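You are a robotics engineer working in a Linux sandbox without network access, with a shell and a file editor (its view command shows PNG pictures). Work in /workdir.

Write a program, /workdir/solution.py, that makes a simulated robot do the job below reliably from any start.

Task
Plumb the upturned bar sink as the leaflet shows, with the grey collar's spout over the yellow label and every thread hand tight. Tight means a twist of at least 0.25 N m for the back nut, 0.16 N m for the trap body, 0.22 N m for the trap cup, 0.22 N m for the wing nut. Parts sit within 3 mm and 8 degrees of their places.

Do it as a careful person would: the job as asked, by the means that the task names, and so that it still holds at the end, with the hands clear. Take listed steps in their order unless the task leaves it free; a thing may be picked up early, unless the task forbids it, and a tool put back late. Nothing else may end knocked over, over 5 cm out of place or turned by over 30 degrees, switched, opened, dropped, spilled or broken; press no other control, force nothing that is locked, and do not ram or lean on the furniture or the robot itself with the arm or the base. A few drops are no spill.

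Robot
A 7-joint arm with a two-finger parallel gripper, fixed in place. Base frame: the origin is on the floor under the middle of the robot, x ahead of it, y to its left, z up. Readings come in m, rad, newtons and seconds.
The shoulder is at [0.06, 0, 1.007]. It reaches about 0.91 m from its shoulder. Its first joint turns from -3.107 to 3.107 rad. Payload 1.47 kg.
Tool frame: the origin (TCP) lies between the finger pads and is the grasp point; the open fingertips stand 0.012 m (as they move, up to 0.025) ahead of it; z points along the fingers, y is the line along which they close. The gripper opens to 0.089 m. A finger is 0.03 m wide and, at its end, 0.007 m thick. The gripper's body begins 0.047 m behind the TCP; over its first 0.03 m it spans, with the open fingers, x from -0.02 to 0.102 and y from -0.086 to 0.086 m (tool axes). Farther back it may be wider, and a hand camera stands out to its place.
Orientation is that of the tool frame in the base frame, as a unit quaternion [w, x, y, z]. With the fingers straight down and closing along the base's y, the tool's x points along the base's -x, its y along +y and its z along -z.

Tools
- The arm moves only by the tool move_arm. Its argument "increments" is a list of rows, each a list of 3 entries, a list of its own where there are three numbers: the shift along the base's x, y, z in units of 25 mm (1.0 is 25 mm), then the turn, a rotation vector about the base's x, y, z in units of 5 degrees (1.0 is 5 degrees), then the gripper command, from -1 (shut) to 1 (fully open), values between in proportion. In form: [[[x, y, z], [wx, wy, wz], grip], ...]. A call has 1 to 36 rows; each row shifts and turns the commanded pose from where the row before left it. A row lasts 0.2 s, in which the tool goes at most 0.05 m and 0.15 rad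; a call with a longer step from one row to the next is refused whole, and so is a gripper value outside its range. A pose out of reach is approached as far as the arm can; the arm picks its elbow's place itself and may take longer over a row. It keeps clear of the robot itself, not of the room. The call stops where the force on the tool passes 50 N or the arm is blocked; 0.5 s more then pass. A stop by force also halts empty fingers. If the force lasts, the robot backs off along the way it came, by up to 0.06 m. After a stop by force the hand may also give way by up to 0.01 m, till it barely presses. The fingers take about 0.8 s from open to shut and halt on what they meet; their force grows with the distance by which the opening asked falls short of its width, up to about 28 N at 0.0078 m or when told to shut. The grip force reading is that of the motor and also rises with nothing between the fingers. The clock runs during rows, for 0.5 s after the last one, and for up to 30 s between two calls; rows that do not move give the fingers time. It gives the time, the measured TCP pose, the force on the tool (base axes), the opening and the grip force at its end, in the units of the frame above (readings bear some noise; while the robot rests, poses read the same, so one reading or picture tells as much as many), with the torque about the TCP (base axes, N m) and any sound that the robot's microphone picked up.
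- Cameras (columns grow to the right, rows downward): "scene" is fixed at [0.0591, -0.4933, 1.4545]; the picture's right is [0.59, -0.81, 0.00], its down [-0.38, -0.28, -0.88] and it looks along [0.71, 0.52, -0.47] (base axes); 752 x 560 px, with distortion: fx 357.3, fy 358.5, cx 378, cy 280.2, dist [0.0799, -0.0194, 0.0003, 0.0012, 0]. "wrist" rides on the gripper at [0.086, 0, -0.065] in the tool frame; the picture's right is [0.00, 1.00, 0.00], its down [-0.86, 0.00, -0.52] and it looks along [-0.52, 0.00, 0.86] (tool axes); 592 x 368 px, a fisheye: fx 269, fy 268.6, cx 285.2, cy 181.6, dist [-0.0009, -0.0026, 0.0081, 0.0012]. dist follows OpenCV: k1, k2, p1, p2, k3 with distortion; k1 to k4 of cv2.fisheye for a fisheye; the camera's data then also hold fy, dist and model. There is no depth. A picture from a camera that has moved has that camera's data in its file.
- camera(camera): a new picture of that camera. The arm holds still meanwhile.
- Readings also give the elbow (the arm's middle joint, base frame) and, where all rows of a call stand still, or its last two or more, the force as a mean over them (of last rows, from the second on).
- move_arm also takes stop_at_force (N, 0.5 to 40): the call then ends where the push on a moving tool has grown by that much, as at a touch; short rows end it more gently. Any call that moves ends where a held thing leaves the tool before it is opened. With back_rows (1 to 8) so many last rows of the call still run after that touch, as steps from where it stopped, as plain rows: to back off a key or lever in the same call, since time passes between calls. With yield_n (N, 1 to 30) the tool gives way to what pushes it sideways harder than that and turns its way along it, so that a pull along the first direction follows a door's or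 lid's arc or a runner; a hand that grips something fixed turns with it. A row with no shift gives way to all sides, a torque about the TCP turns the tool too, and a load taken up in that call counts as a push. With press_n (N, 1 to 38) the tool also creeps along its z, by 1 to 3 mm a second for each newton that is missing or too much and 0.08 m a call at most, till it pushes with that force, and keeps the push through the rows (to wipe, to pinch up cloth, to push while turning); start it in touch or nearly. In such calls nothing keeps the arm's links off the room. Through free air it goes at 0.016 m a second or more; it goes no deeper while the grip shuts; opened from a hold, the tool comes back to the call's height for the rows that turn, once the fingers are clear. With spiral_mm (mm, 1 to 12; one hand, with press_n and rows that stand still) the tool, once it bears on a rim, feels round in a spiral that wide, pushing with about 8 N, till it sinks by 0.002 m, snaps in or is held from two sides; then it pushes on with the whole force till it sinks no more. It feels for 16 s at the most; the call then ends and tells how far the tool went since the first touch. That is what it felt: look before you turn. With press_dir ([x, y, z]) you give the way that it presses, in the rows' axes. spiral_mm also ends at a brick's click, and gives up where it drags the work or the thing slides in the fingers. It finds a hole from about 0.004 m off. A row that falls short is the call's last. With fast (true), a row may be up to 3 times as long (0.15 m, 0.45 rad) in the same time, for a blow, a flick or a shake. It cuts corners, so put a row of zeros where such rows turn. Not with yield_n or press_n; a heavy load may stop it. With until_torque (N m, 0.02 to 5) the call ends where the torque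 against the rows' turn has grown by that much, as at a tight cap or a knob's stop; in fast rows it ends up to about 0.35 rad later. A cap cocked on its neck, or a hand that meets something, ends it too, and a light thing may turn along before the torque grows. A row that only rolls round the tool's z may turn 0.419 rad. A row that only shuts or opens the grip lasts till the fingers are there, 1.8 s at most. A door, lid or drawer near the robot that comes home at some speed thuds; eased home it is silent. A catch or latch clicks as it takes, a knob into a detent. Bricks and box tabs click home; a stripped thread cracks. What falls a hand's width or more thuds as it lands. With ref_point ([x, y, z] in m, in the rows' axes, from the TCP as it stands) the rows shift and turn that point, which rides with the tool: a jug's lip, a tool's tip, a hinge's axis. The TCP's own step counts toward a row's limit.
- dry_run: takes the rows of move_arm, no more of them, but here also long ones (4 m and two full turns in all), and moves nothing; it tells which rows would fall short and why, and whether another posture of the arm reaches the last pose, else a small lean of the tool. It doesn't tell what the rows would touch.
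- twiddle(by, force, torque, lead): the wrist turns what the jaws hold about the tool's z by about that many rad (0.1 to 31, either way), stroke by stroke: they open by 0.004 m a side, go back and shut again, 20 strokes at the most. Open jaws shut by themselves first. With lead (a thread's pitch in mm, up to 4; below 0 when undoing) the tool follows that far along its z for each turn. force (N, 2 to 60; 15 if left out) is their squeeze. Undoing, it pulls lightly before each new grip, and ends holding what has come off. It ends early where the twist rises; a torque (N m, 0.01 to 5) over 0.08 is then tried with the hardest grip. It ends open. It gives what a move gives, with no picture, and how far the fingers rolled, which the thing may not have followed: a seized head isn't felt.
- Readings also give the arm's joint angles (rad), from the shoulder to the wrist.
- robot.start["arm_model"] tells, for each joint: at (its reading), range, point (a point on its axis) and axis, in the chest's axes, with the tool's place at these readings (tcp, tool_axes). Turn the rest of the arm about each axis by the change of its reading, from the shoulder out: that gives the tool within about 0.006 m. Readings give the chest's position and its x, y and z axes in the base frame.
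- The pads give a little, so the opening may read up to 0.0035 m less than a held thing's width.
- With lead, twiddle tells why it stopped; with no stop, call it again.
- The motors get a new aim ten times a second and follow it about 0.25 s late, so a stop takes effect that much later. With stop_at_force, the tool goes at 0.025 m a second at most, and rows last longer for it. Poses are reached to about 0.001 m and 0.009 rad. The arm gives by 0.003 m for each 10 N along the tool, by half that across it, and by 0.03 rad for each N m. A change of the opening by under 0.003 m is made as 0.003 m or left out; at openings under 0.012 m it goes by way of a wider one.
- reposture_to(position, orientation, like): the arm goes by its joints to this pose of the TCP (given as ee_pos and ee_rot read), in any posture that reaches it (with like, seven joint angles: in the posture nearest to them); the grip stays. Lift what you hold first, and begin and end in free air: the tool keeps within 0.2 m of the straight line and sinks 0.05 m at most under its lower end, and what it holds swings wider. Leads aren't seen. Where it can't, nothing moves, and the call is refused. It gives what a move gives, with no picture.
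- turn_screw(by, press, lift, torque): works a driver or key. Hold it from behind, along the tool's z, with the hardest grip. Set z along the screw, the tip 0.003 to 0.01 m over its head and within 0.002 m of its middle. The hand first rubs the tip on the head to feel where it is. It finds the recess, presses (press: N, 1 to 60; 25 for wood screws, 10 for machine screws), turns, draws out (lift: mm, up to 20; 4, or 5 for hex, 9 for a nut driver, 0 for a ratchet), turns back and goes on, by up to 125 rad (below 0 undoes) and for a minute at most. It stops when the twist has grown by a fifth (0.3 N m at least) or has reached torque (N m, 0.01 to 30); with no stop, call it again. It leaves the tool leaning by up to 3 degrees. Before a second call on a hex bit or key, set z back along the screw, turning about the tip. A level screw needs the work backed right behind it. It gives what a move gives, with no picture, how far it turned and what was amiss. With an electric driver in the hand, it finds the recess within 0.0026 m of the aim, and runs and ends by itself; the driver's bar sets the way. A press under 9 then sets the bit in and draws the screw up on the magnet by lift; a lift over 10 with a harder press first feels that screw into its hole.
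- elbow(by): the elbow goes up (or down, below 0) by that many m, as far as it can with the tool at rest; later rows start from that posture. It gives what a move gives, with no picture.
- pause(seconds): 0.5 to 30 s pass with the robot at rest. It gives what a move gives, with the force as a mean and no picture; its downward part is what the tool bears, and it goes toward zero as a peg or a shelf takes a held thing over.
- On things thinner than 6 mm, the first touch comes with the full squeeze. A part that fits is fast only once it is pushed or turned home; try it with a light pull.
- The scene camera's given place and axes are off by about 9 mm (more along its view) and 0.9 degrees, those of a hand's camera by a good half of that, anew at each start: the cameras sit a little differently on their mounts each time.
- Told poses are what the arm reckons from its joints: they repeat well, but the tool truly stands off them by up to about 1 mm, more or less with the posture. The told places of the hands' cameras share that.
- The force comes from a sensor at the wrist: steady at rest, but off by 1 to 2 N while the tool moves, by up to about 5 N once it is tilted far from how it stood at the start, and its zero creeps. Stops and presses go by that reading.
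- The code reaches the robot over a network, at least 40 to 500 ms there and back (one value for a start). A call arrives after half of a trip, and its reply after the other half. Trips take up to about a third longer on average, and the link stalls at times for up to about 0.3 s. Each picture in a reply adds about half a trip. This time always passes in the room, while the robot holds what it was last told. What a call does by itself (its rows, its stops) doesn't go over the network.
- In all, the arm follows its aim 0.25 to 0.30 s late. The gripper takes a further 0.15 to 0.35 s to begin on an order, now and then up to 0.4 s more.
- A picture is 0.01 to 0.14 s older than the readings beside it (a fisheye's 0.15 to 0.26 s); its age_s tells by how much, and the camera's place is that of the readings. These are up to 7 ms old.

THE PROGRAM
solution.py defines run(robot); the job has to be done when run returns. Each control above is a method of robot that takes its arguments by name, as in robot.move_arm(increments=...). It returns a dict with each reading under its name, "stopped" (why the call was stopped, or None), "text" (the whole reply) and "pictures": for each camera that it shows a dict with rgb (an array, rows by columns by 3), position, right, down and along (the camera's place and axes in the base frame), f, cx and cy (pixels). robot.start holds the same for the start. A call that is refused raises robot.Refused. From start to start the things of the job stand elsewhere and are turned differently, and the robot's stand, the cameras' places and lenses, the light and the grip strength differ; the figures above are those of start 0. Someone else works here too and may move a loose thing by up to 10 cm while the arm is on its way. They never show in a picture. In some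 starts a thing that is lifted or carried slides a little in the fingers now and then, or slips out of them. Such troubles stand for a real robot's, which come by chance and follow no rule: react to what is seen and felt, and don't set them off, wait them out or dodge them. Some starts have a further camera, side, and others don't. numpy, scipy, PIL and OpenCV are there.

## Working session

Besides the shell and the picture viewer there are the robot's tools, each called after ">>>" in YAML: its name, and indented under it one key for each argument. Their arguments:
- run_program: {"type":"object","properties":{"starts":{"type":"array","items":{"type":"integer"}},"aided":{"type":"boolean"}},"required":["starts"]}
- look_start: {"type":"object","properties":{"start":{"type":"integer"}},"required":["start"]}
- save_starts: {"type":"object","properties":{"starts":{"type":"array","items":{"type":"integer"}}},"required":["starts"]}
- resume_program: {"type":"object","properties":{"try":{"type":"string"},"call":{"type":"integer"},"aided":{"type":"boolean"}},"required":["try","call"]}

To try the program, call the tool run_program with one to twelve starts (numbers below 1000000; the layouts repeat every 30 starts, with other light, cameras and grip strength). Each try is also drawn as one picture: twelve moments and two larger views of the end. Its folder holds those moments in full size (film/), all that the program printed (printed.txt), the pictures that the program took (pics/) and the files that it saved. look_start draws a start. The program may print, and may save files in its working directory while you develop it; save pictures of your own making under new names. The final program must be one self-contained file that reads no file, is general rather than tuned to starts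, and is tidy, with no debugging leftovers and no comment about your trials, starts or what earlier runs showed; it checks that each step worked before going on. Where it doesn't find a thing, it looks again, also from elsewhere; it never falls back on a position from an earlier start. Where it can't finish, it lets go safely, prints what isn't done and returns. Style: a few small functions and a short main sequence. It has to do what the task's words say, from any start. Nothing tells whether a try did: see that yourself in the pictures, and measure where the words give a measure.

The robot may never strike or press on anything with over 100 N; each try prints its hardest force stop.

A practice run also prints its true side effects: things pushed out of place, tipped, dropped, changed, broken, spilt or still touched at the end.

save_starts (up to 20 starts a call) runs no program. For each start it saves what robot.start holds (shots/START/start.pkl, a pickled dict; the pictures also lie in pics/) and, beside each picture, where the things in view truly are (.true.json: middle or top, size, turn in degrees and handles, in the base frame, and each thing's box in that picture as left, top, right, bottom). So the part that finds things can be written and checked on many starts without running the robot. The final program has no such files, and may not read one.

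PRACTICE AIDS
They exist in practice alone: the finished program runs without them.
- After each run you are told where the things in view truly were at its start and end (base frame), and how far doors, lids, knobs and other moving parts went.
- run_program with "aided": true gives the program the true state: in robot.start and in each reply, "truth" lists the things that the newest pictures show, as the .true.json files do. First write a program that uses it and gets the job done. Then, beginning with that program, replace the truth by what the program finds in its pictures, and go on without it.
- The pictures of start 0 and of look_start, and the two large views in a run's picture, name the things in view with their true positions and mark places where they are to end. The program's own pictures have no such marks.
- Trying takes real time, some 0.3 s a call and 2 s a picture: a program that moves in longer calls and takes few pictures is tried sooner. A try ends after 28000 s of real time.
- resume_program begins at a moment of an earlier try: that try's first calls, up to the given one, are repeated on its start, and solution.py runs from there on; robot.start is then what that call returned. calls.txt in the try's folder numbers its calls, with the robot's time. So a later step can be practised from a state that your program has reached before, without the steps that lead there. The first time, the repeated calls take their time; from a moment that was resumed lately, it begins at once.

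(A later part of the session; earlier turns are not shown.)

```bash
cd /workdir; ls; ls src dev runs | head -150; wc src/*; cat src/1_* src/2_*
```

```text
dev
pics
runs
shots
solution.py
src
start0
dev:
ba.py
base.py
build.py
cal.pkl
cam.py
d1.npy
d1b.npy
data.py
drops.py
ed.py
exp.py
head.py
kin.py
lay.py
leaf.py
lg.py
m2.py
m3.py
meas.py
off.py
p.py
par.py
q.py
sheet.py
shim.py
show.py
sol.py
start1.py
sum.py
t.py
t1.py
t10.py
t11.py
t12.py
t13.py
t14.py
t2.py
t3.py
t4.py
t5.py
t6.py
t7.py
t8.py
t9.py
tab.py
v0.py
v1.py
vis.py

runs:
002_start1
004_start1
005_start1
006_start1
007_start1
008_start1
009_start1
010_start1
011_start1
012_start1
013_start1
014_start1
015_start1
016_start1
017_start1
018_start1
019_start1
020_start1
021_start1
022_start1
023_start1
024_start1
025_start1
026_start1
027_start1
028_start30
028_start32
028_start33
028_start37
028_start38
028_start41
028_start45
028_start47
028_start51
028_start55
028_start58
028_start59
029_start60
029_start61
029_start68
029_start80
030_start61
031_start61
032_start102
032_start108
032_start110
032_start115
032_start117
032_start90
032_start91
032_start94
033_start108
034_start120
034_start121
034_start124
034_start132
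034_start138
034_start145
035_start108
036_start108
037_start150
037_start151
037_start152
037_start153
037_start154
037_start155
038_start10
038_start12
038_start2
038_start3
038_start4
038_start5
038_start6
038_start9
039_start186
039_start187
039_start188
039_start189
039_start190
039_start191
040_start192
040_start193
040_start194
040_start195
040_start196
040_start218

src:
1_model.py
2_sight.py
3_arm.py
4_bench.py
5_pick.py
6_fit.py
  317  1879 14732 src/1_model.py
  163  1070  8545 src/2_sight.py
  181  1175  9675 src/3_arm.py
  195  1365 11055 src/4_bench.py
  213  1337 10232 src/5_pick.py
  319  1731 13893 src/6_fit.py
 1388  8557 68132 total
"""Plumb an upturned bar sink as its leaflet shows, by the wrist camera and by touch.

Poses are 4 x 4 matrices in the base frame; lengths are in m, angles in rad.
"""
from dataclasses import dataclass
from itertools import product

import cv2
import numpy as np
from numpy.linalg import inv, norm
from scipy.optimize import least_squares
from scipy.spatial import ConvexHull
from scipy.spatial.transform import Rotation


class Trouble(Exception):
    """A step did not work."""


# ---------------------------------------------------------------- geometry

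def frame(pos, yaw=0.0, pitch=0.0, roll=0.0):
    pose = np.eye(4)
    pose[:3, :3] = Rotation.from_euler("ZYX", [yaw, pitch, roll]).as_matrix()
    pose[:len(pos), 3] = pos
    return pose


def hand(pos, yaw, tilt=0.0, roll=0.0):
    """A tool pose: fingers down, the camera on the side of yaw, leaning back by tilt."""
    return frame(pos, yaw, -tilt, np.pi + roll)


def leaning(lean, x, z=0.0, spin=0.0):
    """The frame of a thing that has its foot at x and z, is spun about its axis and leans towards x."""
    return frame((x, 0, z), 0, lean) @ frame((), spin)


def nudge(change):
    """The pose made of a shift and a rotation vector."""
    pose = frame(change[:3])
    pose[:3, :3] = Rotation.from_rotvec(change[3:]).as_matrix()
    return pose


def raised(pose, by):
    return frame((0, 0, by)) @ pose


def carry(pose, points):
    return np.asarray(points) @ pose[:3, :3].T + pose[:3, 3]


def unit(vectors):
    return vectors / (norm(vectors, axis=-1, keepdims=True) + 1e-12)


def wrap(angle):
    return (angle + np.pi) % (2 * np.pi) - np.pi


def heading(pose):
    return np.arctan2(pose[1, 0], pose[0, 0])


def slant_of(pose):
    return np.arcsin(min(norm(pose[2, :2]), 1))


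def grid(centre, reach, cell, z=0.0):
    steps = np.arange(-round(reach / cell), round(reach / cell) + 1) * cell
    x, y = np.meshgrid(steps + centre[0], steps + centre[1])
    return np.dstack([x, y, np.full_like(x, z)])


def outside(boxes, points):
    """Distance in plan from rounded boxes, each (x, y, half length, half width, rounding)."""
    gaps = []
    for x, y, half_x, half_y, rounding in boxes:
        beyond = abs(points[..., :2] - (x, y)) - (half_x, half_y)
        gaps.append(norm(np.maximum(beyond, 0), axis=-1) + np.minimum(beyond.max(-1), 0) - rounding)
    return np.min(gaps, axis=0)


def disc(radius):
    return [(0, 0, 0, 0, radius)]


# An outline has one row for each point of an edge: the point, its tangent, the side that it is seen from
# and, where the point lies on the axis of a rod, the rod's radius.

UP, DOWN, OUT, IN = (0, 1), (0, -1), (1, 0), (-1, 0)


def circle(radius, z, side=UP):
    """A level circle that is seen from one side."""
    angles = np.linspace(0, 2 * np.pi, 60, endpoint=False)
    out = np.c_[np.cos(angles), np.sin(angles), 0 * angles]
    return np.hstack([radius * out + (0, 0, z), np.cross((0, 0, 1), out), side[0] * out + (0, 0, side[1]), 0 * out[:, :1]])


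def line(start, end, z, count):
    start, end = np.r_[start, z], np.r_[end, z]
    return np.hstack([np.linspace(start, end, count), np.tile([*unit(end - start), 0, 0, 1, 0], (count, 1))])


def rod(start, end, radius, count):
    axis = unit(np.subtract(end, start))
    return np.array([[*point, *(side * axis), 0, 0, 0, radius] for point in np.linspace(start, end, count) for side in (1, -1)])


def rectangle(x0, x1, half, z, corner, count):
    return np.vstack([line((x0 + corner, y), (x1 - corner, y), z, count) for y in (-half, half)]
                     + [line((x, corner - half), (x, half - corner), z, count) for x in (x0, x1)])


def ring(radius, bore, height):
    """The edges of a flat ring, as its rounded corners show them."""
    return np.vstack([circle(radius, height), circle(bore, height - 0.0004), circle(radius, 0.0003, OUT), circle(bore, 0.0005, IN)])


def flanks(radius, foot, top):
    return rod((0, 0, foot + 0.002), (0, 0, top - 0.002), radius, round((top - foot) / 0.003))


def pipe_end(radius, bore, z, side):
    return np.vstack([circle(radius, z, OUT), circle(radius, z, side), circle(bore, z, side)])


def stub(radius, end, count):
    """A pipe that sticks out of a round part."""
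    return np.vstack([rod((0, 0, 0.034), (0, 0, end - 0.002), radius, count), circle(radius, end, OUT)])


def placed(outline, pose):
    rot = pose[:3, :3].T
    return np.hstack([carry(pose, outline[:, :3]), outline[:, 3:6] @ rot, outline[:, 6:9] @ rot, outline[:, 9:]])


# ---------------------------------------------------------------- the things of the job

TABLE = 0.74
FLANGE = 0.743
RAILS = 0.756

# Brightness, red over blue and green over both, as logarithms against the table's colour: middle and spread.
COLOURS = {
    "table": ((0, 0, 0), (9, 0.12, 9)),
    "blue": ((0, -0.7, 0), (9, 0.3, 9)),
    "red": ((0, 1.15, -0.27), (9, 0.5, 0.14)),
    "brass": ((0, 1.35, 0.34), (9, 0.85, 0.24)),
    "yellow": ((0.2, 1.35, 0.44), (0.5, 0.5, 0.16)),
    "wood": ((0, 0.78, 0.06), (9, 0.25, 0.06)),
    "white": ((0.4, 0.3, 0), (0.7, 0.13, 0.08)),
    "steel": ((0.2, 0.27, 0), (9, 0.13, 0.08)),
    "grey": ((-0.2, 0.19, 0), (0.7, 0.09, 0.08)),
    "black": ((-0.9, 0.35, 0), (0.45, 0.3, 0.1)),
}


@dataclass(eq=False)
class Shape:
    """How a thing looks and what room it takes, in its own frame."""
    name: str
    colour: str
    boxes: list                 # its plan
    height: float
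    levels: tuple = (0,)        # heights at which the plan is looked for
    bore: float = 0.0
    period: float = 0.0         # the turn after which it looks the same, 0 if round
    outline: np.ndarray = None
    origin: float = 0.0         # height of its frame over what it lies on

    @property
    def radius(self):
        return max(np.hypot(abs(x) + half_x, abs(y) + half_y) + rounding for x, y, half_x, half_y, rounding in self.boxes)

    def yaws(self, step):
        return np.arange(0, self.period, step) if self.period else [0]


@dataclass(eq=False)
class Part(Shape):
    """A shape that is picked up."""
    width: float = 0.0          # between the fingers
    tips: float = 0.0           # height of the fingertips in its frame
    grip_x: float = 0.0
    sides: tuple = (0,)         # 0: it is taken across its width; 1 or -1: by its wall on that side
    along: bool = False         # the fingers have to lie along its x
    becomes: Shape = None       # if it is not upright: what it is once the hand has tipped it
    laid: np.ndarray = None     # the frame of that in this one
    tilt: float = 0.0           # of the hand that takes it for that
    crown: np.ndarray = None    # its round top edges, if it hides the mouth that it goes on

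    @property
    def soft(self):
        return 0 not in self.sides


@dataclass
class Step:
    """Where a part goes. Heights are those of the part's foot."""
    part: Part
    post: float                 # place of the stud or the tail along the sink's x
    mouth: np.ndarray           # outline of what it goes over or into
    rim: float                  # height of that mouth
    rests: float                # where it stops when lowered
    seat: float                 # where it ends
    yaw: float = None           # its turn against the sink, if that matters
    turn: float = 0.0           # length of its thread
    twist: float = 0.0          # torque to tighten it to
    push: float = None          # opening of the fingers that push it home


def rubber(name, colour, bore, height):
    return Part(name, colour, disc(0.029), height, (height,), bore, outline=ring(0.029, bore, height - 0.0007),
                width=0.058, tips=0.001, sides=(1, -1))


LABEL_EDGE = rectangle(-0.069, -0.047, 0.02, 0.1002, 0.002, 10)
FLANGE_EDGE = rectangle(-0.1147, 0.1847, 0.1147, 0.0027, 0.03, 30)
TAIL_EDGE = circle(0.01775, 0.156)
NECK_EDGE = np.vstack([circle(0.0227, 0.074), circle(0.0168, 0.074)])
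BODY_EDGE = np.vstack([NECK_EDGE, circle(0.0285, 0.058, OUT), rod((0, -0.036, 0.0425), (0, -0.058, 0.0425), 0.0155, 12)])
TUBE_EDGE = np.vstack([circle(0.0159, 0.075), circle(0.01275, 0.075)])
CUP_EDGE = circle(0.0283, 0.052)

SINK = Shape("sink", "steel", [(0.035, 0, 0.135, 0.1, 0.015)], 0.004, (0.003,), period=2 * np.pi,
             outline=np.vstack([TAIL_EDGE, LABEL_EDGE, FLANGE_EDGE]))
LABEL = Shape("label", "yellow", [(-0.058, 0, 0.011, 0.02, 0)], 0.1, (0.1,))
BOWL = Shape("bowl", "steel", [(0, 0, 0.047, 0.047, 0.05)], 0.1)
REST = Shape("seal rest", "wood", [(0, 0, 0.075, 0.075, 0)], 0.004, (0.008,), period=np.pi / 2)
REST_RAILS = [(0, y, 0.07, 0.003, 0) for y in (-0.05, -0.026, 0.026, 0.05)]
LEAFLET = Shape("leaflet", "white", [(0, 0, 0.21, 0.011, 0)], 0.03, (0.01,), period=np.pi)

WASHER = Part("blue washer", "blue", disc(0.021), 0.004, (0.004,), 0.0045, outline=ring(0.0208, 0.0045, 0.0034),
              width=0.042, tips=-0.002)
DISC = Part("clamp disc", "steel", disc(0.022), 0.009, (0.001, 0.009), outline=ring(0.0216, 0.0053, 0.0089),
            width=0.044, tips=0.002)
WING_NUT = Part("wing nut", "brass", disc(0.009) + [(0, 0, 0.02, 0.002, 0)], 0.02, (0.005, 0.015), period=np.pi,
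                outline=np.vstack([ring(0.0085, 0.0049, 0.011)] + [line((0.013 * x, y), (0.019 * x, y), 0.018, 6)
                                                                   for x in (-1, 1) for y in (-0.002, 0.002)]),
                width=0.018, tips=0.004, along=True)
GASKETS = [rubber(f"{which} black gasket", "black", 0.022, 0.005) for which in ("lower", "upper")]
COLLAR = Part("overflow collar", "grey", disc(0.028) + [(0.04, 0, 0.016, 0.0085, 0)], 0.018, (0.002, 0.016), 0.022,
              period=2 * np.pi, width=0.056, tips=0.004, sides=(0, 1, -1),
              outline=np.vstack([ring(0.028, 0.0218, 0.017), placed(stub(0.0085, 0.056, 15), leaning(np.pi / 2, 0, 0.009))]))
NUT = Part("back nut", "white", disc(0.028), 0.012, (0.001, 0.012), 0.0215, outline=ring(0.028, 0.0218, 0.0109),
           width=0.056, tips=0.0025)
BODY = Part("trap body", "white", disc(0.028) + [(0, -0.04, 0.015, 0.0205, 0)], 0.074, (0.03, 0.055),
            period=2 * np.pi, outline=BODY_EDGE, width=0.0453, tips=0.061, crown=NECK_EDGE)
SEAL = rubber("red seal", "red", 0.0235, 0.004)
TUBE = Part("dip tube", "grey", disc(0.016), 0.075, (0.002, 0.04, 0.075),
            outline=np.vstack([TUBE_EDGE, circle(0.0159, 0, OUT)]), width=0.0318, tips=0.055, crown=TUBE_EDGE)
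CUP = Part("trap cup", "white", disc(0.029), 0.057, (0.002, 0.052), width=0.057, tips=0.035,
           outline=np.vstack([CUP_EDGE, circle(0.0283, 0, OUT)]), crown=CUP_EDGE)


def fallen(part, edges, lie, boxes, height, **rest):
    """A part as it lies when it is not upright; unless laid says otherwise, the hand tips it the whole way back."""
    usual = dict(period=2 * np.pi, along=True, width=part.width, becomes=part, laid=lie)
    return Part(part.name, part.colour, boxes, height, outline=placed(edges, lie), **usual | rest)


def lying_body(side):
    boxes = [(0, 0, 0.029, 0.028, 0), (0.037, 0, 0.008, 0.0225, 0), (0.0135, 0.045 * side, 0.015, 0.0155, 0)]
    return fallen(BODY, WHOLE_BODY, leaning(np.pi / 2, -0.029, 0, np.pi / 2 + 1.36 * side), boxes, 0.029,
                  origin=0.028, tips=-0.011, grip_x=0.047)


WHOLE_BODY = np.vstack([pipe_end(0.0227, 0.0168, 0.074, UP), flanks(0.0227, 0.06, 0.074), circle(0.0283, 0.058, OUT),
                        flanks(0.028, 0, 0.058), pipe_end(0.028, 0.022, 0, DOWN),
                        placed(stub(0.0155, 0.0605, 25), frame((0, 0, 0.0425), 0, 0, np.pi / 2))])
WHOLE_CUP = np.vstack([circle(0.025, 0.057, OUT), flanks(0.0285, 0, 0.051), pipe_end(0.0285, 0.023, 0, DOWN)])
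WHOLE_TUBE = np.vstack([pipe_end(0.0159, 0.01275, 0.075, UP), flanks(0.0159, 0, 0.075), pipe_end(0.0159, 0.01275, 0, DOWN)])
WHOLE_WING_NUT = np.vstack([pipe_end(0.0085, 0.0049, 0, DOWN)]
                           + [placed(rectangle(*span, 0.008, 0.001, 0.001, 15), frame((0, 0, 0.0116), 0, 0, -np.pi / 2))
                              for span in ((-0.0196, -0.0077), (0.0077, 0.0196))])

LYING_BODY = lying_body(-1)
PROPPED_BODY = fallen(BODY, WHOLE_BODY, leaning(0.68, -0.028, 0.018, np.pi / 2), [(0, 0, 0.036, 0.022, 0.006)], 0.073,
                      levels=(0.033, 0.053), width=0.057, tips=0.042)
UPTURNED_BODY = fallen(BODY, WHOLE_BODY, leaning(2.72, -0.01, 0.077, np.pi / 2), disc(0.029), 0.08, levels=(0.045, 0.075),
                       width=0.057, tips=0.051, becomes=LYING_BODY, laid=leaning(1.15, 0, 0.05))
LYING_CUP = fallen(CUP, WHOLE_CUP, leaning(np.pi / 2, -0.026), [(0, 0, 0.026, 0.0285, 0), (0.028, 0, 0.003, 0.025, 0)], 0.029,
                   origin=0.0285, tips=-0.011, grip_x=0.024, laid=leaning(1.38, -0.026))
UPTURNED_CUP = fallen(CUP, WHOLE_CUP, leaning(np.pi, 0, 0.057), disc(0.029), 0.057, levels=(0.057,), bore=0.02, period=0,
                      along=False, tips=0.031, becomes=LYING_CUP, laid=leaning(1.3, 0, 0.03))
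LYING_TUBE = fallen(TUBE, WHOLE_TUBE, leaning(np.pi / 2, -0.0375), [(0, 0, 0.0375, 0.016, 0)], 0.016, period=np.pi,
                    origin=0.016, tips=-0.009, grip_x=0.033)
LYING_WING_NUT = fallen(WING_NUT, WHOLE_WING_NUT, leaning(2.23, -0.0075, 0.014, np.pi / 2),
                        [(-0.0045, 0, 0.007, 0.009, 0), (0.003, 0, 0.006, 0.02, 0)], 0.022, levels=(0.009,),
                        width=0.04, tips=0.002, tilt=-0.35, laid=leaning(1.63, -0.0075, 0.014, np.pi / 2))

# The ways in which a part may lie about, the usual one first.
FORMS = {part: [part] for part in (WASHER, SEAL, *GASKETS, DISC, NUT, COLLAR)} | {
    CUP: [CUP, LYING_CUP, UPTURNED_CUP], BODY: [LYING_BODY, BODY, lying_body(1), PROPPED_BODY, UPTURNED_BODY],
    WING_NUT: [WING_NUT, LYING_WING_NUT], TUBE: [TUBE, LYING_TUBE]}

STUD = 0.145
ON_TAIL = dict(post=0, mouth=TAIL_EDGE, rim=0.896)
ON_STUD = dict(post=STUD, mouth=FLANGE_EDGE, rim=0.774)
ON_NECK = dict(post=0, mouth=placed(NECK_EDGE, frame((0, 0, 0.142))), rim=0.956)
STEPS = [
    Step(WASHER, **ON_STUD, rests=0.747, seat=0.744, push=0.022),
    Step(DISC, **ON_STUD, rests=0.748, seat=0.748, push=0.022),
    Step(WING_NUT, **ON_STUD, rests=0.7645, seat=0.757, turn=40.0, twist=0.32),
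    Step(GASKETS[0], **ON_TAIL, rests=0.896, seat=0.840, push=0.048),
    Step(COLLAR, **ON_TAIL, rests=0.845, seat=0.845, yaw=np.pi),
    Step(GASKETS[1], **ON_TAIL, rests=0.896, seat=0.863, push=0.048),
    Step(NUT, **ON_TAIL, rests=0.875, seat=0.868, turn=18.5, twist=0.36),
    Step(BODY, **ON_TAIL, rests=0.889, seat=0.882, yaw=3.22, turn=18.5, twist=0.26),
    Step(SEAL, **ON_NECK, rests=0.956, seat=0.940, push=0.051),
    Step(TUBE, **ON_NECK, rests=0.9065, seat=0.9065, push=0.02),
    Step(CUP, 0, placed(TUBE_EDGE, frame((0, 0, 0.1665))), 0.9815, rests=0.9535, seat=0.944, turn=18.5, twist=0.32),
]


# ---------------------------------------------------------------- sight

PLAN, SPACE, SLANT, YAW, MOUNT = [0, 1], [0, 1, 2], [3, 4], [5], [6, 7, 8, 9, 10, 11]      # what a fit may change


class View:
    """A wrist picture that can be read at any point of the room."""

    def __init__(self, picture, mount):
        self.picture, self.mount = picture, mount
        self.told = frame(picture["position"])
        self.told[:3, :3] = Rotation.from_matrix(np.transpose([picture[k] for k in ("right", "down", "along")])).as_matrix()
        self.rgb = cv2.GaussianBlur(np.asarray(picture["rgb"], np.float32), (0, 0), 0.6)
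        red, green, blue = np.log(self.rgb + 4).transpose(2, 0, 1)
        self.tones = np.dstack([(red + green + blue) / 3, red - blue, green - (red + blue) / 2])
        self.tones[self.fingers()] = np.nan

    @property
    def pose(self):
        return self.told @ nudge(self.mount)

    def fingers(self):
        """The broad dark patches that reach from the picture's lower edge up to the fingertips."""
        grey = self.rgb.mean(2)
        dark = cv2.morphologyEx(np.uint8(grey < 0.45 * np.median(grey)), cv2.MORPH_OPEN, np.ones((9, 9), np.uint8))
        dark[:int(self.picture["cy"]) + 20] = 0
        patches = cv2.connectedComponents(dark)[1]
        return cv2.dilate(np.uint8(np.isin(patches, patches[-12:]) & (patches > 0)), np.ones((5, 5), np.uint8)) > 0

    def sample(self, image, points):
        seen, lens = carry(inv(self.pose), points), self.picture
        radius = np.hypot(seen[..., 0], seen[..., 1]) + 1e-9
        angle = np.arctan2(radius, seen[..., 2])
        scale = angle * np.polyval([*lens["dist"][::-1], 1.0], angle ** 2) / radius
        columns = np.float32(lens["f"] * scale * seen[..., 0] + lens["cx"])
        rows = np.float32(lens["fy"] * scale * seen[..., 1] + lens["cy"])
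        return cv2.remap(image, columns, rows, cv2.INTER_LINEAR, borderValue=(np.nan,) * 3)

    def facing(self, outline):
        return (np.sum(outline[:, 6:9] * unit(self.pose[:3, 3] - outline[:, :3]), axis=1) > 0.1) | (outline[:, 9] > 0)

    def rays(self, outline):
        """The ray from the lens to each point of an outline, and the direction across the edge there."""
        rays = outline[:, :3] - self.pose[:3, 3]
        across = unit(np.cross(outline[:, 3:6], rays))
        return rays + across * outline[:, 9:], across

    def contrast(self, outline, shifts, pixels=0.8):
        """How much the colour changes within some pixels across each point of an outline, for each of some shifts."""
        rays, across = self.rays(outline)
        points = self.pose[:3, 3] + rays[:, None] + shifts
        step = pixels * (across * norm(rays, axis=1, keepdims=True) / self.picture["f"])[:, None]
        return np.nan_to_num(norm(self.sample(self.rgb, points + step) - self.sample(self.rgb, points - step), axis=-1))

    def edges(self, outline, reach):
        """The sharpest edge near each point: the plane through it and the lens, and whether there is one."""
        rays, across = self.rays(outline)
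        shifts = across[:, None] * np.linspace(-reach, reach, 41)[:, None]
        contrast = self.contrast(outline, shifts)
        best = contrast.argmax(1)
        planes = unit(np.cross(outline[:, 3:6], rays + shifts[np.arange(len(best)), best])) @ self.pose[:3, :3]
        return planes, (best > 0) & (best < 40) & (contrast.max(1) > 8) & self.facing(outline)


def refine(views, outline, pose, free, reaches):
    """Pull an outline onto the edges in some views. Free are entries of the pose's change (0 to 5) and of the
    camera's mount (6 to 11). Gives the pose and the share of the outline that lies on an edge."""
    mount = views[0].mount
    for reach in reaches:
        found = [view.edges(placed(outline, pose), reach) for view in views]

        def misses(values):
            change = np.zeros(12)
            change[free] = values
            points = carry(pose @ nudge(change[:6]), outline[:, :3])
            pixels = []
            for view, (planes, ok) in zip(views, found):
                seen = carry(inv(view.pose @ nudge(change[6:])), points)
                pixels.append((view.picture["f"] * (np.sum(planes * seen, 1) + outline[:, 9]) / norm(seen, axis=1))[ok])
            return np.concatenate([*pixels, 30 * values])

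        best = least_squares(misses, np.zeros(len(free)), loss="cauchy", f_scale=max(0.4, 200 * reach), x_scale=0.001)
        change = np.zeros(12)
        change[free] = best.x
        pose = pose @ nudge(change[:6])
        mount += change[6:]
    in_sight = sum(np.sum(view.facing(placed(outline, pose))) for view in views)
    return pose, np.sum(abs(best.fun[:-len(free)]) < 0.8) / max(in_sight, 1)


def sweep(view, outline, pose, reach, turns, cell=0.001, pixels=0.8):
    """Of the poses within reach and turned by one of some turns, the one that lays an outline on the most contrast."""
    shifts = grid((0, 0), reach, cell).reshape(-1, 3)
    best = (-1, pose)
    for turn in turns:
        turned = pose @ frame((), turn)
        seen = placed(outline, turned)
        facing = view.facing(seen)
        if facing.any():
            support = np.sqrt(np.minimum(view.contrast(seen[facing], shifts, pixels), 60)).mean(0)
            best = max(best, (support.max(), frame(shifts[support.argmax()]) @ turned), key=lambda option: option[0])
    return best[1]


def trace(view, outline, pose, reach, turns=(0,)):
    """Find an outline within reach of where it should be, and turned by about one of some turns."""
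    return refine([view], outline, sweep(view, outline, pose, reach, turns), PLAN + YAW * (len(turns) > 1), (0.0013, 0.001, 0.001))


def table_tone(views):
    """The colour of the table: the bluest large surface in front of the robot."""
    points = grid((0.6, 0.15), 0.3, 0.005, TABLE)
    tones = np.vstack([view.sample(view.tones, points).reshape(-1, 3) for view in views])
    tones = tones[np.isfinite(tones[:, 0])]
    return np.median(tones[tones[:, 1] < np.percentile(tones[:, 1], 40)], axis=0)


def likeness(views, white_point, colour, points):
    """How much points look like a colour, 0 to 1, with most trust in the views from straight above."""
    middle, spread = COLOURS[colour]
    total, weights = 0.0, 0.02
    for view in views:
        like = np.exp(-np.sum(((view.sample(view.tones, points) - white_point - middle) / spread) ** 2, axis=-1) ** 2)
        weight = np.isfinite(like) * unit(view.pose[:3, 3] - points)[..., 2] ** 4
        total, weights = total + weight * np.nan_to_num(like), weights + weight
    return total / weights


def matches(views, white_point, shape, points, yaws):
    """For each yaw and each point of a grid: how much more of its colour lies within the shape than round it."""
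    cell = points[0, 1, 0] - points[0, 0, 0]
    band = max(0.007, 3 * cell)
    seen = np.mean([likeness(views, white_point, shape.colour, points + (0, 0, z)) for z in shape.levels], axis=0)
    near = grid((0, 0), shape.radius + band, cell)
    scores = []
    for yaw in yaws:
        gap = outside(shape.boxes, carry(frame((), -yaw), near))
        if shape.bore:
            gap = np.maximum(gap, shape.bore - norm(near, axis=-1))
        face = np.clip(0.5 - gap / cell, 0, 1)
        rim = np.clip(0.5 - (gap - band) / cell, 0, 1) - face
        scores.append(cv2.filter2D(seen, -1, face / face.sum() - rim / rim.sum(), borderType=cv2.BORDER_CONSTANT))
    return np.array(scores)


def best_match(scores, points, yaws):
    yaw, *cell = np.unravel_index(scores.argmax(), scores.shape)
    return scores.max(), frame(points[tuple(cell)], yaws[yaw])


def recognise(view, white_point, form, place, ground):
    """Fit a form near a place, by its colour and then by its edges. Gives how well each fits, and the pose."""
    points, yaws = grid(place, 0.04 + form.radius, 0.002, ground + form.origin), form.yaws(0.1)
    near = norm(points[..., :2] - place, axis=-1) < 0.025
    score, pose = best_match(matches([view], white_point, form, points, yaws) * near, points, yaws)
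    if form.height > 0.025 or form.becomes:
        pose = sweep(view, form.outline, pose, 0.024, yaws, 0.002, 2.5)
    pose, share = trace(view, form.outline, pose, 0.007, np.arange(-0.15, 0.16, 0.03) if form.period else [0])
    if share < 0.55 and form.height < 0.02:
        askew = refine([view], form.outline, pose, SPACE + SLANT, (0.005, 0.004, 0.003, 0.002, 0.0013, 0.001))
        pose, share = askew if askew[1] > share + 0.15 else (pose, share)
    return score, share, pose
```

```bash
cd /workdir; cat src/3_* src/4_*
```

```text
# ---------------------------------------------------------------- the arm

WRIST_LIMIT = 2.9       # of the last joint, either way
SQUEEZE = 0.011         # the fingers are told to shut by this much less than a part's width
CROSSING = 0.56         # the wrist keeps within this radius while the arm swings round


def tip(width):
    """How far the fingertips stand ahead of the TCP at an opening."""
    return np.sqrt(0.055 ** 2 - (width / 2 - 0.009) ** 2) - 0.0297


def hand_balls(width, tool):
    """Balls that cover the fingers, the gripper and the camera at a tool pose, each as its middle and radius."""
    finger = [(x, width / 2 + y, z, radius) for x in (-0.011, 0, 0.011) for y, z, radius in (
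        (0.004, tip(width) - 0.004, 0.004), (0.006, tip(width) - 0.018, 0.007), (0.013, -0.02, 0.012), (0.029, -0.04, 0.013))]
    body = [(0, 0.035, -0.075, 0.03), (0, 0, -0.13, 0.045), (0.045, 0, -0.1, 0.025), (0.086, 0, -0.085, 0.027)]
    balls = np.vstack([np.array(finger + body) * (1, side, 1, 1) for side in (1, -1)])
    return np.c_[carry(tool, balls[:, :3]), balls[:, 3]]


class Arm:
    """The robot, with the pose that it was last told (aim) and the one that it reads (pose)."""

    def __init__(self, robot):
        self.robot, start = robot, robot.start
        model, chest = start["arm_model"], frame(start["chest position"])
        chest[:3, :3] = np.transpose(start["chest axes"])
        self.zero, self.limits = np.array(model["at"]), np.array(model["range"]).T
        self.pivots, self.axes = carry(chest, model["point"]), unit(np.array(model["axis"]) @ chest[:3, :3].T)
        self.tool = frame(carry(chest, model["tcp"]))
        self.tool[:3, :3] = chest[:3, :3] @ np.transpose(model["tool_axes"])
        self.width = start["opening"]
        self.read(start)
        self.aim = self.pose

    def read(self, reply):
        w, x, y, z = reply["ee_rot"]
        self.pose = frame(reply["ee_pos"])
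        self.pose[:3, :3] = Rotation.from_quat([x, y, z, w]).as_matrix()
        self.joints, self.opening = np.array(reply["joint angles"]), reply["opening"]
        self.twist, self.stopped = reply["torque"][2], reply["stopped"]
        self.holds = reply["grip_force"] > 0.7 and self.opening > 0.002

    def chain(self, joints):
        """The tool's pose, and each joint's pivot and axis."""
        pose, pivots, axes = np.eye(4), [], []
        turns = Rotation.from_rotvec(self.axes * (joints - self.zero)[:, None]).as_matrix()
        for turn, pivot, axis in zip(turns, self.pivots, self.axes):
            pivots.append(carry(pose, pivot))
            axes.append(pose[:3, :3] @ axis)
            pose = pose @ np.vstack([np.c_[turn, pivot - turn @ pivot], (0, 0, 0, 1)])
        return pose @ self.tool, np.array(pivots), np.array(axes)

    def bearing(self, pos):
        return np.arctan2(*(pos[:2] - self.pivots[0, :2])[::-1])

    def outwards(self, pose, by):
        return frame(by * unit(pose[:2, 3] - self.pivots[0, :2])) @ pose

    def posture(self, goal):
        """Joint angles for a pose with the elbow up, or None."""
        bearing = self.bearing(goal[:3, 3])
        side = np.sign(np.sin(np.arctan2(goal[1, 2], goal[0, 2]) - bearing))
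        joints = np.array([bearing, 0.3, 0, 1.5, 0, 1, wrap(bearing - heading(goal))] if goal[2, 2] < -0.3 else
                          [bearing - 0.5 * side, 0.6, 0, 2.1, 1.6 * side, 1.6, -2.8 * side])
        for _ in range(40):
            pose, pivots, axes = self.chain(joints)
            error = np.r_[(goal - pose)[:3, 3], 0.3 * Rotation.from_matrix(goal[:3, :3] @ pose[:3, :3].T).as_rotvec()]
            if norm(error) < 0.0005:
                return joints
            rates = np.r_[np.cross(axes, pose[:3, 3] - pivots).T, 0.3 * axes.T] * (1, 1, 0, 1, 1, 1, 1)
            change = rates.T @ np.linalg.solve(rates @ rates.T + 1e-4 * np.eye(6), error)
            joints = np.clip(joints + change * min(1, 0.4 / abs(change).max()), *self.limits)
        return None

    def reaches(self, goal):
        """Whether a pose can be held with something to spare in the arm's length and in the wrist."""
        postures = (self.posture(self.outwards(goal, by)) for by in (0.008, 0))
        return all(joints is not None and abs(joints[6]) < WRIST_LIMIT + 0.05 and joints[5] > 0.15 for joints in postures)

    def balls(self, goal, width):
        """Balls that cover the hand and the forearm at a pose."""
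        _, pivots, axes = self.chain(self.posture(goal))
        spans = (pivots[3:5], pivots[5] + np.outer((-0.05, 0.05), axes[5]), carry(goal, [(0, 0, -0.15), (0, 0, -0.27)]))
        links = np.vstack([np.linspace(*span, 6) for span in spans])
        return np.vstack([hand_balls(width, goal), np.c_[links, np.full(len(links), 0.048)]])

    def send(self, shift, turn, count, still=0, **options):
        """Shift and turn the aim in equal rows. Tells whether the call was stopped."""
        grip = float(np.clip(self.width / 0.0444 - 1, -1, 1))
        row = [(np.array(shift) / count / 0.025).tolist(), (np.degrees(turn) / count / 5).tolist(), grip]
        self.read(self.robot.move_arm(increments=[row] * count + [[[0, 0, 0], [0, 0, 0], grip]] * still, **options))
        rot, self.aim = Rotation.from_rotvec(turn).as_matrix() @ self.aim[:3, :3], frame(self.aim[:3, 3] + shift)
        self.aim[:3, :3] = rot
        if self.stopped or "press_n" in options:
            self.aim = self.pose
        return bool(self.stopped)

    def go(self, goal, width=None, step=0.04, still=0, **options):
        """Move straight to a pose. Tells whether the call was stopped."""
        self.width = self.width if width is None else width
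        shift, turn = (goal - self.aim)[:3, 3], Rotation.from_matrix(goal[:3, :3] @ self.aim[:3, :3].T).as_rotvec()
        count = int(np.clip(np.ceil(max(norm(shift) / step, norm(turn) / 0.13)), 1, 36 - still))
        return self.send(shift, turn, count, still, **options)

    def move(self, goal, width=None, **options):
        """Move straight through free air, and once more if the hand ends a little off."""
        for _ in range(2):
            stopped = self.go(goal, width, **options)
            miss = norm((goal - self.pose)[:3, 3])
            if miss < 0.0016 and not stopped:
                return
            self.aim = self.pose
            if stopped or miss > 0.012:
                raise Trouble(f"the hand did not get through ({self.stopped})")

    def feel(self, goal, force=4.0, step=0.003):
        """Move slowly until the pose or a touch. Tells whether it touched."""
        return self.go(goal, step=step, stop_at_force=force)

    def grip(self, width):
        self.go(self.aim, width, still=2)

    def clamp(self, width, tolerance=0.005):
        """Shut the fingers on a thing. Tells whether something of that width is between them."""
        self.grip(max(width - SQUEEZE, 0))
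        return self.holds and abs(self.opening - width) < tolerance

    def roll(self, angle, rate=0.4, lead=0.0, **options):
        """Turn the upright hand clockwise as seen from above, by rate in each row, sinking by lead for each rad."""
        self.send((0, 0, -lead * angle), (0, 0, -angle), int(np.clip(np.ceil(abs(angle) / rate), 1, 36)), **options)

    def settle(self, goal, point):
        """Creep until a point that rides with the tool stands where it does at the goal."""
        for _ in range(4):
            error = carry(goal, point) - carry(self.pose, point)
            if norm(error[:2]) < 0.0004:
                break
            self.send(0.6 * error, (0, 0, 0), 1, still=1)
        self.aim = goal

    def way_up(self, pose, height):
        """Poses that lead from a pose up to a height, drawing in as far as the arm's length asks."""
        way = [pose]
        while way[-1][2, 3] < height - 0.001:
            near_limit = self.posture(self.outwards(way[-1], 0.1)) is None
            above = raised(way[-1], min(height - way[-1][2, 3], 0.07 if near_limit else 1))
            way.append(next((p for p in (self.outwards(above, -by) for by in np.arange(0, 0.12, 0.01))
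                             if self.posture(self.outwards(p, 0.008)) is not None), above))
        wrist = norm(carry(way[-1], (0, 0, -0.2))[:2] - self.pivots[0, :2])
        return way[1:] + [self.outwards(way[-1], CROSSING - wrist)] * int(wrist > CROSSING + 0.005)

    def swing(self, goal, joints, splits=2):
        """Go to a pose by the joints, in two halves if the robot finds no way at once."""
        x, y, z, w = Rotation.from_matrix(goal[:3, :3]).as_quat()
        try:
            self.read(self.robot.reposture_to(position=goal[:3, 3].tolist(), orientation=[w, x, y, z], like=joints.tolist()))
        except self.robot.Refused:
            if not splits:
                raise
            middle = (self.joints + joints) / 2
            half_way = self.chain(middle)[0]
            self.swing(raised(half_way, (goal - half_way)[2, 3]), middle, splits - 1)
            self.swing(goal, joints, splits - 1)
        self.aim = self.pose if self.stopped else goal
        if self.stopped:
            raise Trouble(f"a move was stopped ({self.stopped})")

    def travel(self, goal, height, width=None):
        """Rise to a height, swing over and come down to a pose, ready to stop at a touch."""
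        for pose in self.way_up(self.aim, height):
            self.move(pose)
        first, *rest = [goal, *self.way_up(goal, height)][::-1]
        joints = self.posture(first)
        if joints is None:
            raise Trouble("a pose is out of reach")
        self.swing(first, joints)
        for pose in rest or [goal]:
            self.move(pose, width, stop_at_force=8)

# ---------------------------------------------------------------- what lies where

SURVEY_HEIGHT = 1.04
SURVEY = [(0.45, 0, -0.45), (0.45, 0, 0.25), (0.45, 0, 0.9),            # radius, tilt, bearing
          (0.62, 0.54, 0.95), (0.62, 0.54, 0.48), (0.62, 0.54, 0), (0.62, 0.54, -0.5)]
CALIBRATION = [(0, -0.05, 0, 1.0), (-2, 0, 0.06, 1.0), (-2, 0, 0, 0.95),  # turn, ahead, aside, height
               (0, 0, 0, 0.95), (2, 0, 0, 0.95), (2, 0, -0.06, 1.0)]
AREA = (0.6, 0.15), 0.6


class Bench:
    """The things on the table, as the wrist camera last showed them."""

    def __init__(self, arm):
        self.arm, self.mount = arm, np.zeros(6)
        self.poses, self.loose, self.misses = {}, list(FORMS), []
        self.stack = [(BOWL.boxes, TABLE + BOWL.height), (disc(0.021), ON_TAIL["rim"])]
        self.top, self.turned = ON_TAIL["rim"], 0.0
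        self.views = self.white_point = self.bare = self.held = None

    def cruise(self, hang=0.025):
        """A height of the TCP at which something that hangs from it passes over everything."""
        return self.top + hang + 0.05

    def post(self, step, z):
        return carry(self.poses[SINK], (step.post, 0, z - TABLE))

    def form(self, part):
        """The form in which a part lies there, or None."""
        return next((form for form in FORMS[part] if form in self.poses), None)

    def look(self):
        return View(self.arm.robot.camera(camera="wrist")["pictures"]["wrist"], self.mount)

    def look_round(self, offset=0.0):
        self.views = []
        for radius, tilt, bearing in SURVEY:
            pos = carry(frame(self.arm.pivots[0, :2], bearing + offset), (radius, 0, max(SURVEY_HEIGHT, self.cruise())))
            self.arm.travel(hand(pos, bearing + offset, tilt), pos[2])
            self.views.append(self.look())
        self.white_point, points = table_tone(self.views), grid(*AREA, 0.01, TABLE)
        bare = cv2.erode(likeness(self.views, self.white_point, "table", points), np.ones((11, 11), np.uint8)) > 0.5
        self.bare = points[bare]

    def calibrate(self):
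        """Learn how the camera sits on its mount from pictures of the sink."""
        sink, views = self.poses[SINK], []
        for turn, ahead, aside, z in CALIBRATION:
            yaw = self.arm.bearing(sink[:3, 3]) + turn
            self.arm.travel(hand(carry(frame(sink[:2, 3], yaw), (ahead, -aside, z)), yaw), z)
            views.append(self.look())
        marks = np.vstack([TAIL_EDGE, LABEL_EDGE])
        seen = np.concatenate([trace(view, marks, sink, 0.03)[0][:2, 3] for view in views])
        terms = np.vstack([np.c_[np.eye(2), -view.pose[:2, :2]] for view in views])
        sink[:2, 3], self.mount[:2] = np.split(np.linalg.lstsq(terms, seen, rcond=None)[0], 2)
        sink, share = refine(views, marks, sink, PLAN + YAW + MOUNT, (0.006, 0.004, 0.002))
        if share < 0.65:
            self.mount[:] = 0
            raise Trouble("the sink's edges do not fit the pictures")
        self.poses[SINK] = refine(views, SINK.outline, sink, PLAN + YAW + MOUNT, (0.004, 0.002, 0.0012))[0]
        note("calibrated", SINK, self.poses[SINK], share=share)

    def search(self, shape, weight, ground=TABLE, area=AREA, cell=0.003, also=None):
        """The best place for a shape in the last look round: its score and pose."""
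        points, yaws = grid(*area, cell, ground + shape.origin), shape.yaws(0.05 if cell > 0.004 else 0.1)
        return best_match(sum(matches(self.views, self.white_point, s, points, yaws) for s in (shape, also) if s) * weight(points), points, yaws)

    def gap(self, shape, points):
        return outside(shape.boxes, carry(inv(self.poses[shape]), points))

    def find_sink(self):
        score, pose = self.search(SINK, lambda p: 1, cell=0.006, also=LABEL)
        if score < 0.3:
            raise Trouble("the sink is not in sight")
        self.poses[SINK] = refine(self.views, SINK.outline, pose, PLAN + YAW, (0.008, 0.004, 0.002))[0]

    def find_furniture(self):
        """The leaflet, turned so that it leans away along its y, and the seal rest."""
        leaflet = self.search(LEAFLET, lambda p: (self.gap(SINK, p) > 0.01) & (p[..., 0] > 0.6), cell=0.006)[1]
        self.poses[LEAFLET] = leaflet @ frame((), np.pi * (leaflet[0, 1] < 0))
        earlier, self.poses[REST] = self.poses.get(REST), self.search(REST, lambda p: 1)[1]
        if earlier is not None:
            self.turn_rest(heading(earlier))

    def turn_rest(self, rails):
        rest = self.poses[REST]
        self.poses[REST] = rest @ frame((), np.round((rails - heading(rest)) / (np.pi / 2)) * np.pi / 2)

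    def grounds(self, form, lost):
        """Where a form may lie, each as a height, an area and a weight for the places in it."""
        def off(boxes, points):
            return outside(boxes, carry(inv(self.poses[SINK]), points))

        yield TABLE, AREA, lambda p: (self.gap(REST, p) > 0) & (self.gap(SINK, p) > 0.008 * (not lost))
        if lost or form.height < 0.006:
            yield RAILS, (self.poses[REST][:2, 3], 0.18), lambda p: self.gap(REST, p) < 0
        if lost:
            area, stud = (self.poses[SINK][:2, 3], 0.3), [(STUD, 0, 0, 0, 0.028)]
            yield FLANGE, area, lambda p: 0.7 * (self.gap(SINK, p) < 0) * (off(BOWL.boxes, p) > 0.01) * (off(stud, p) > 0)
            marks = disc(0.04) + LABEL.boxes * (form.colour == "brass")
            yield TABLE + BOWL.height, area, lambda p: 0.7 * (off(BOWL.boxes, p) < -0.015) * (off(marks, p) > 0.005)

    def free(self, points):
        """Whether places lie over the table, within reach, before the leaflet and away from the parts found so far."""
        sides = ConvexHull(self.bare[:, :2]).equations
        on_table = (points[..., :2] @ sides[:, :2].T + sides[:, 2]).max(-1) < 0.058
        behind = carry(inv(self.poses[LEAFLET]), points)
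        hidden = (abs(behind[..., 0]) < 0.22) & (behind[..., 1] > 0)
        taken = np.any([self.gap(shape, points) < 0.008 for shape in self.poses if shape not in (SINK, REST)], axis=0)
        return on_table & ~hidden & ~taken & (norm(points[..., :2] - self.arm.pivots[0, :2], axis=-1) < 0.9)

    def find(self, forms, trust, lost=False):
        """Note the likeliest form and place of a part, if there is one."""
        options = [(*self.search(form, lambda p: self.free(p) * trust(p) * weight(p), ground, area), form)
                   for form in forms for ground, area, weight in self.grounds(form, lost)]
        score, pose, form = max(options, key=lambda option: option[0])
        note("survey", form, pose, score=score)
        if score > 0.15:
            self.poses[form] = pose

    def find_parts(self, lost):
        """Find the loose parts but a lost one. Those that had a place come first and are rather looked for there."""
        known = {part: (form, self.poses.pop(form)[:3, 3]) for part in self.loose if (form := self.form(part))}
        for part in sorted(self.loose, key=lambda part: part not in known):
            form, place = known.get(part, (FORMS[part][0], 0))
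            if part is not lost:
                self.find([form], lambda p: 1 + 0.7 * (norm((p - place)[..., :2], axis=-1) < 0.012))

    def find_lost(self, part):
        """Look for a part in every form and also on top of things, but less where it has been missed."""
        self.poses.pop(self.form(part), None)
        self.find(FORMS[part], lambda p: 0.5 ** sum(norm((p - place)[..., :2], axis=-1) < 0.025 for place, _ in self.misses), True)
        return self.form(part)

    def survey(self, offset, lost):
        self.look_round(offset)
        self.find_sink()
        if not self.mount.any():
            self.calibrate()
        first = REST not in self.poses
        self.find_furniture()
        self.find_parts(lost)
        if first and all(part in self.poses for part in GASKETS):
            between = self.poses[GASKETS[0]] - self.poses[GASKETS[1]]
            self.turn_rest(np.arctan2(between[1, 3], between[0, 3]))

    def locate(self, part):
        """Look closely at a part under the hand: in which form and where does it lie?"""
        view, thought = self.look(), self.form(part)
        pose = self.poses.pop(thought)
        options = [(*recognise(view, self.white_point, form, pose[:2, 3], pose[2, 3] - thought.origin), form) for form in FORMS[part]]
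        score, share, pose, form = max(options, key=lambda o: o[0] * o[1] * (1.2 if o[3] is thought else 1))
        note("locate", form, pose, score=score, share=share, slant=np.degrees(slant_of(pose)), form=FORMS[part].index(form), all=[o[:2] for o in options])
        if score < 0.15 or share < 0.35:
            raise Trouble("it is not where it was seen")
        self.poses[form] = pose

    def track_sink(self, view, mouth):
        """Follow the sink's small shifts by the mouth that the next part goes on."""
        sink = trace(view, mouth, self.poses[SINK], 0.008)[0]
        sink = refine([view], np.vstack([mouth, LABEL_EDGE]), sink, PLAN + YAW, (0.003, 0.002))[0]
        sink, share = refine([view], mouth, sink, PLAN + YAW, (0.001, 0.001))
        note("track", SINK, sink, share=share)
        if share < 0.25:
            raise Trouble("the sink is not where it was seen")
        self.poses[SINK] = sink

    def obstacles(self, but):
        """Upright prisms, each as a pose, a plan and the height of its top."""
        prisms = [(self.poses[SINK], boxes, top) for boxes, top in self.stack if SINK not in but]
        prisms += [(self.poses[REST], REST_RAILS, RAILS)] * (REST not in but)
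        prisms += [(self.poses[LEAFLET], [(0, 0.016 * k, 0.21, 0.012, 0)], TABLE + 0.023 * (k + 1)) for k in range(12)]
        return prisms + [(pose, shape.boxes, pose[2, 3] + shape.height) for shape, pose in self.poses.items() if shape not in but]

    def clearance(self, balls, but=(), ground=TABLE):
        """The least gap between some balls and the things that stand higher than a ground; the table counts for all
        but the fingers."""
        over_table = (balls[:, 2] - balls[:, 3] - TABLE)[balls[:, 3] > 0.02]
        gaps = [prism_gap(balls, pose, boxes, top) for pose, boxes, top in self.obstacles(but) if top > ground + 0.002]
        return min(over_table.min(initial=1), *gaps)

    def open_places(self):
        """Bare places on the table within easy reach, the roomiest first."""
        radius = norm(self.bare[:, :2] - self.arm.pivots[0, :2], axis=-1)
        points = self.bare[(radius > 0.36) & (radius < 0.62) & (np.round(100 * self.bare[:, :2]) % 3 == 0).all(1)]
        room = np.min([outside(boxes, carry(inv(pose), points)) for pose, boxes, _ in self.obstacles(())], axis=0)
        way = norm(points - self.arm.pose[:3, 3], axis=1)
        return [points[i] for i in np.argsort(0.05 * way - np.minimum(room, 0.13)) if room[i] > 0.06]


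def prism_gap(balls, pose, boxes, top):
    side, above = outside(boxes, carry(inv(pose), balls[:, :3])), balls[:, 2] - top
    return np.min(np.where((side > 0) & (above > 0), np.hypot(side, above), np.maximum(side, above)) - balls[:, 3])
```

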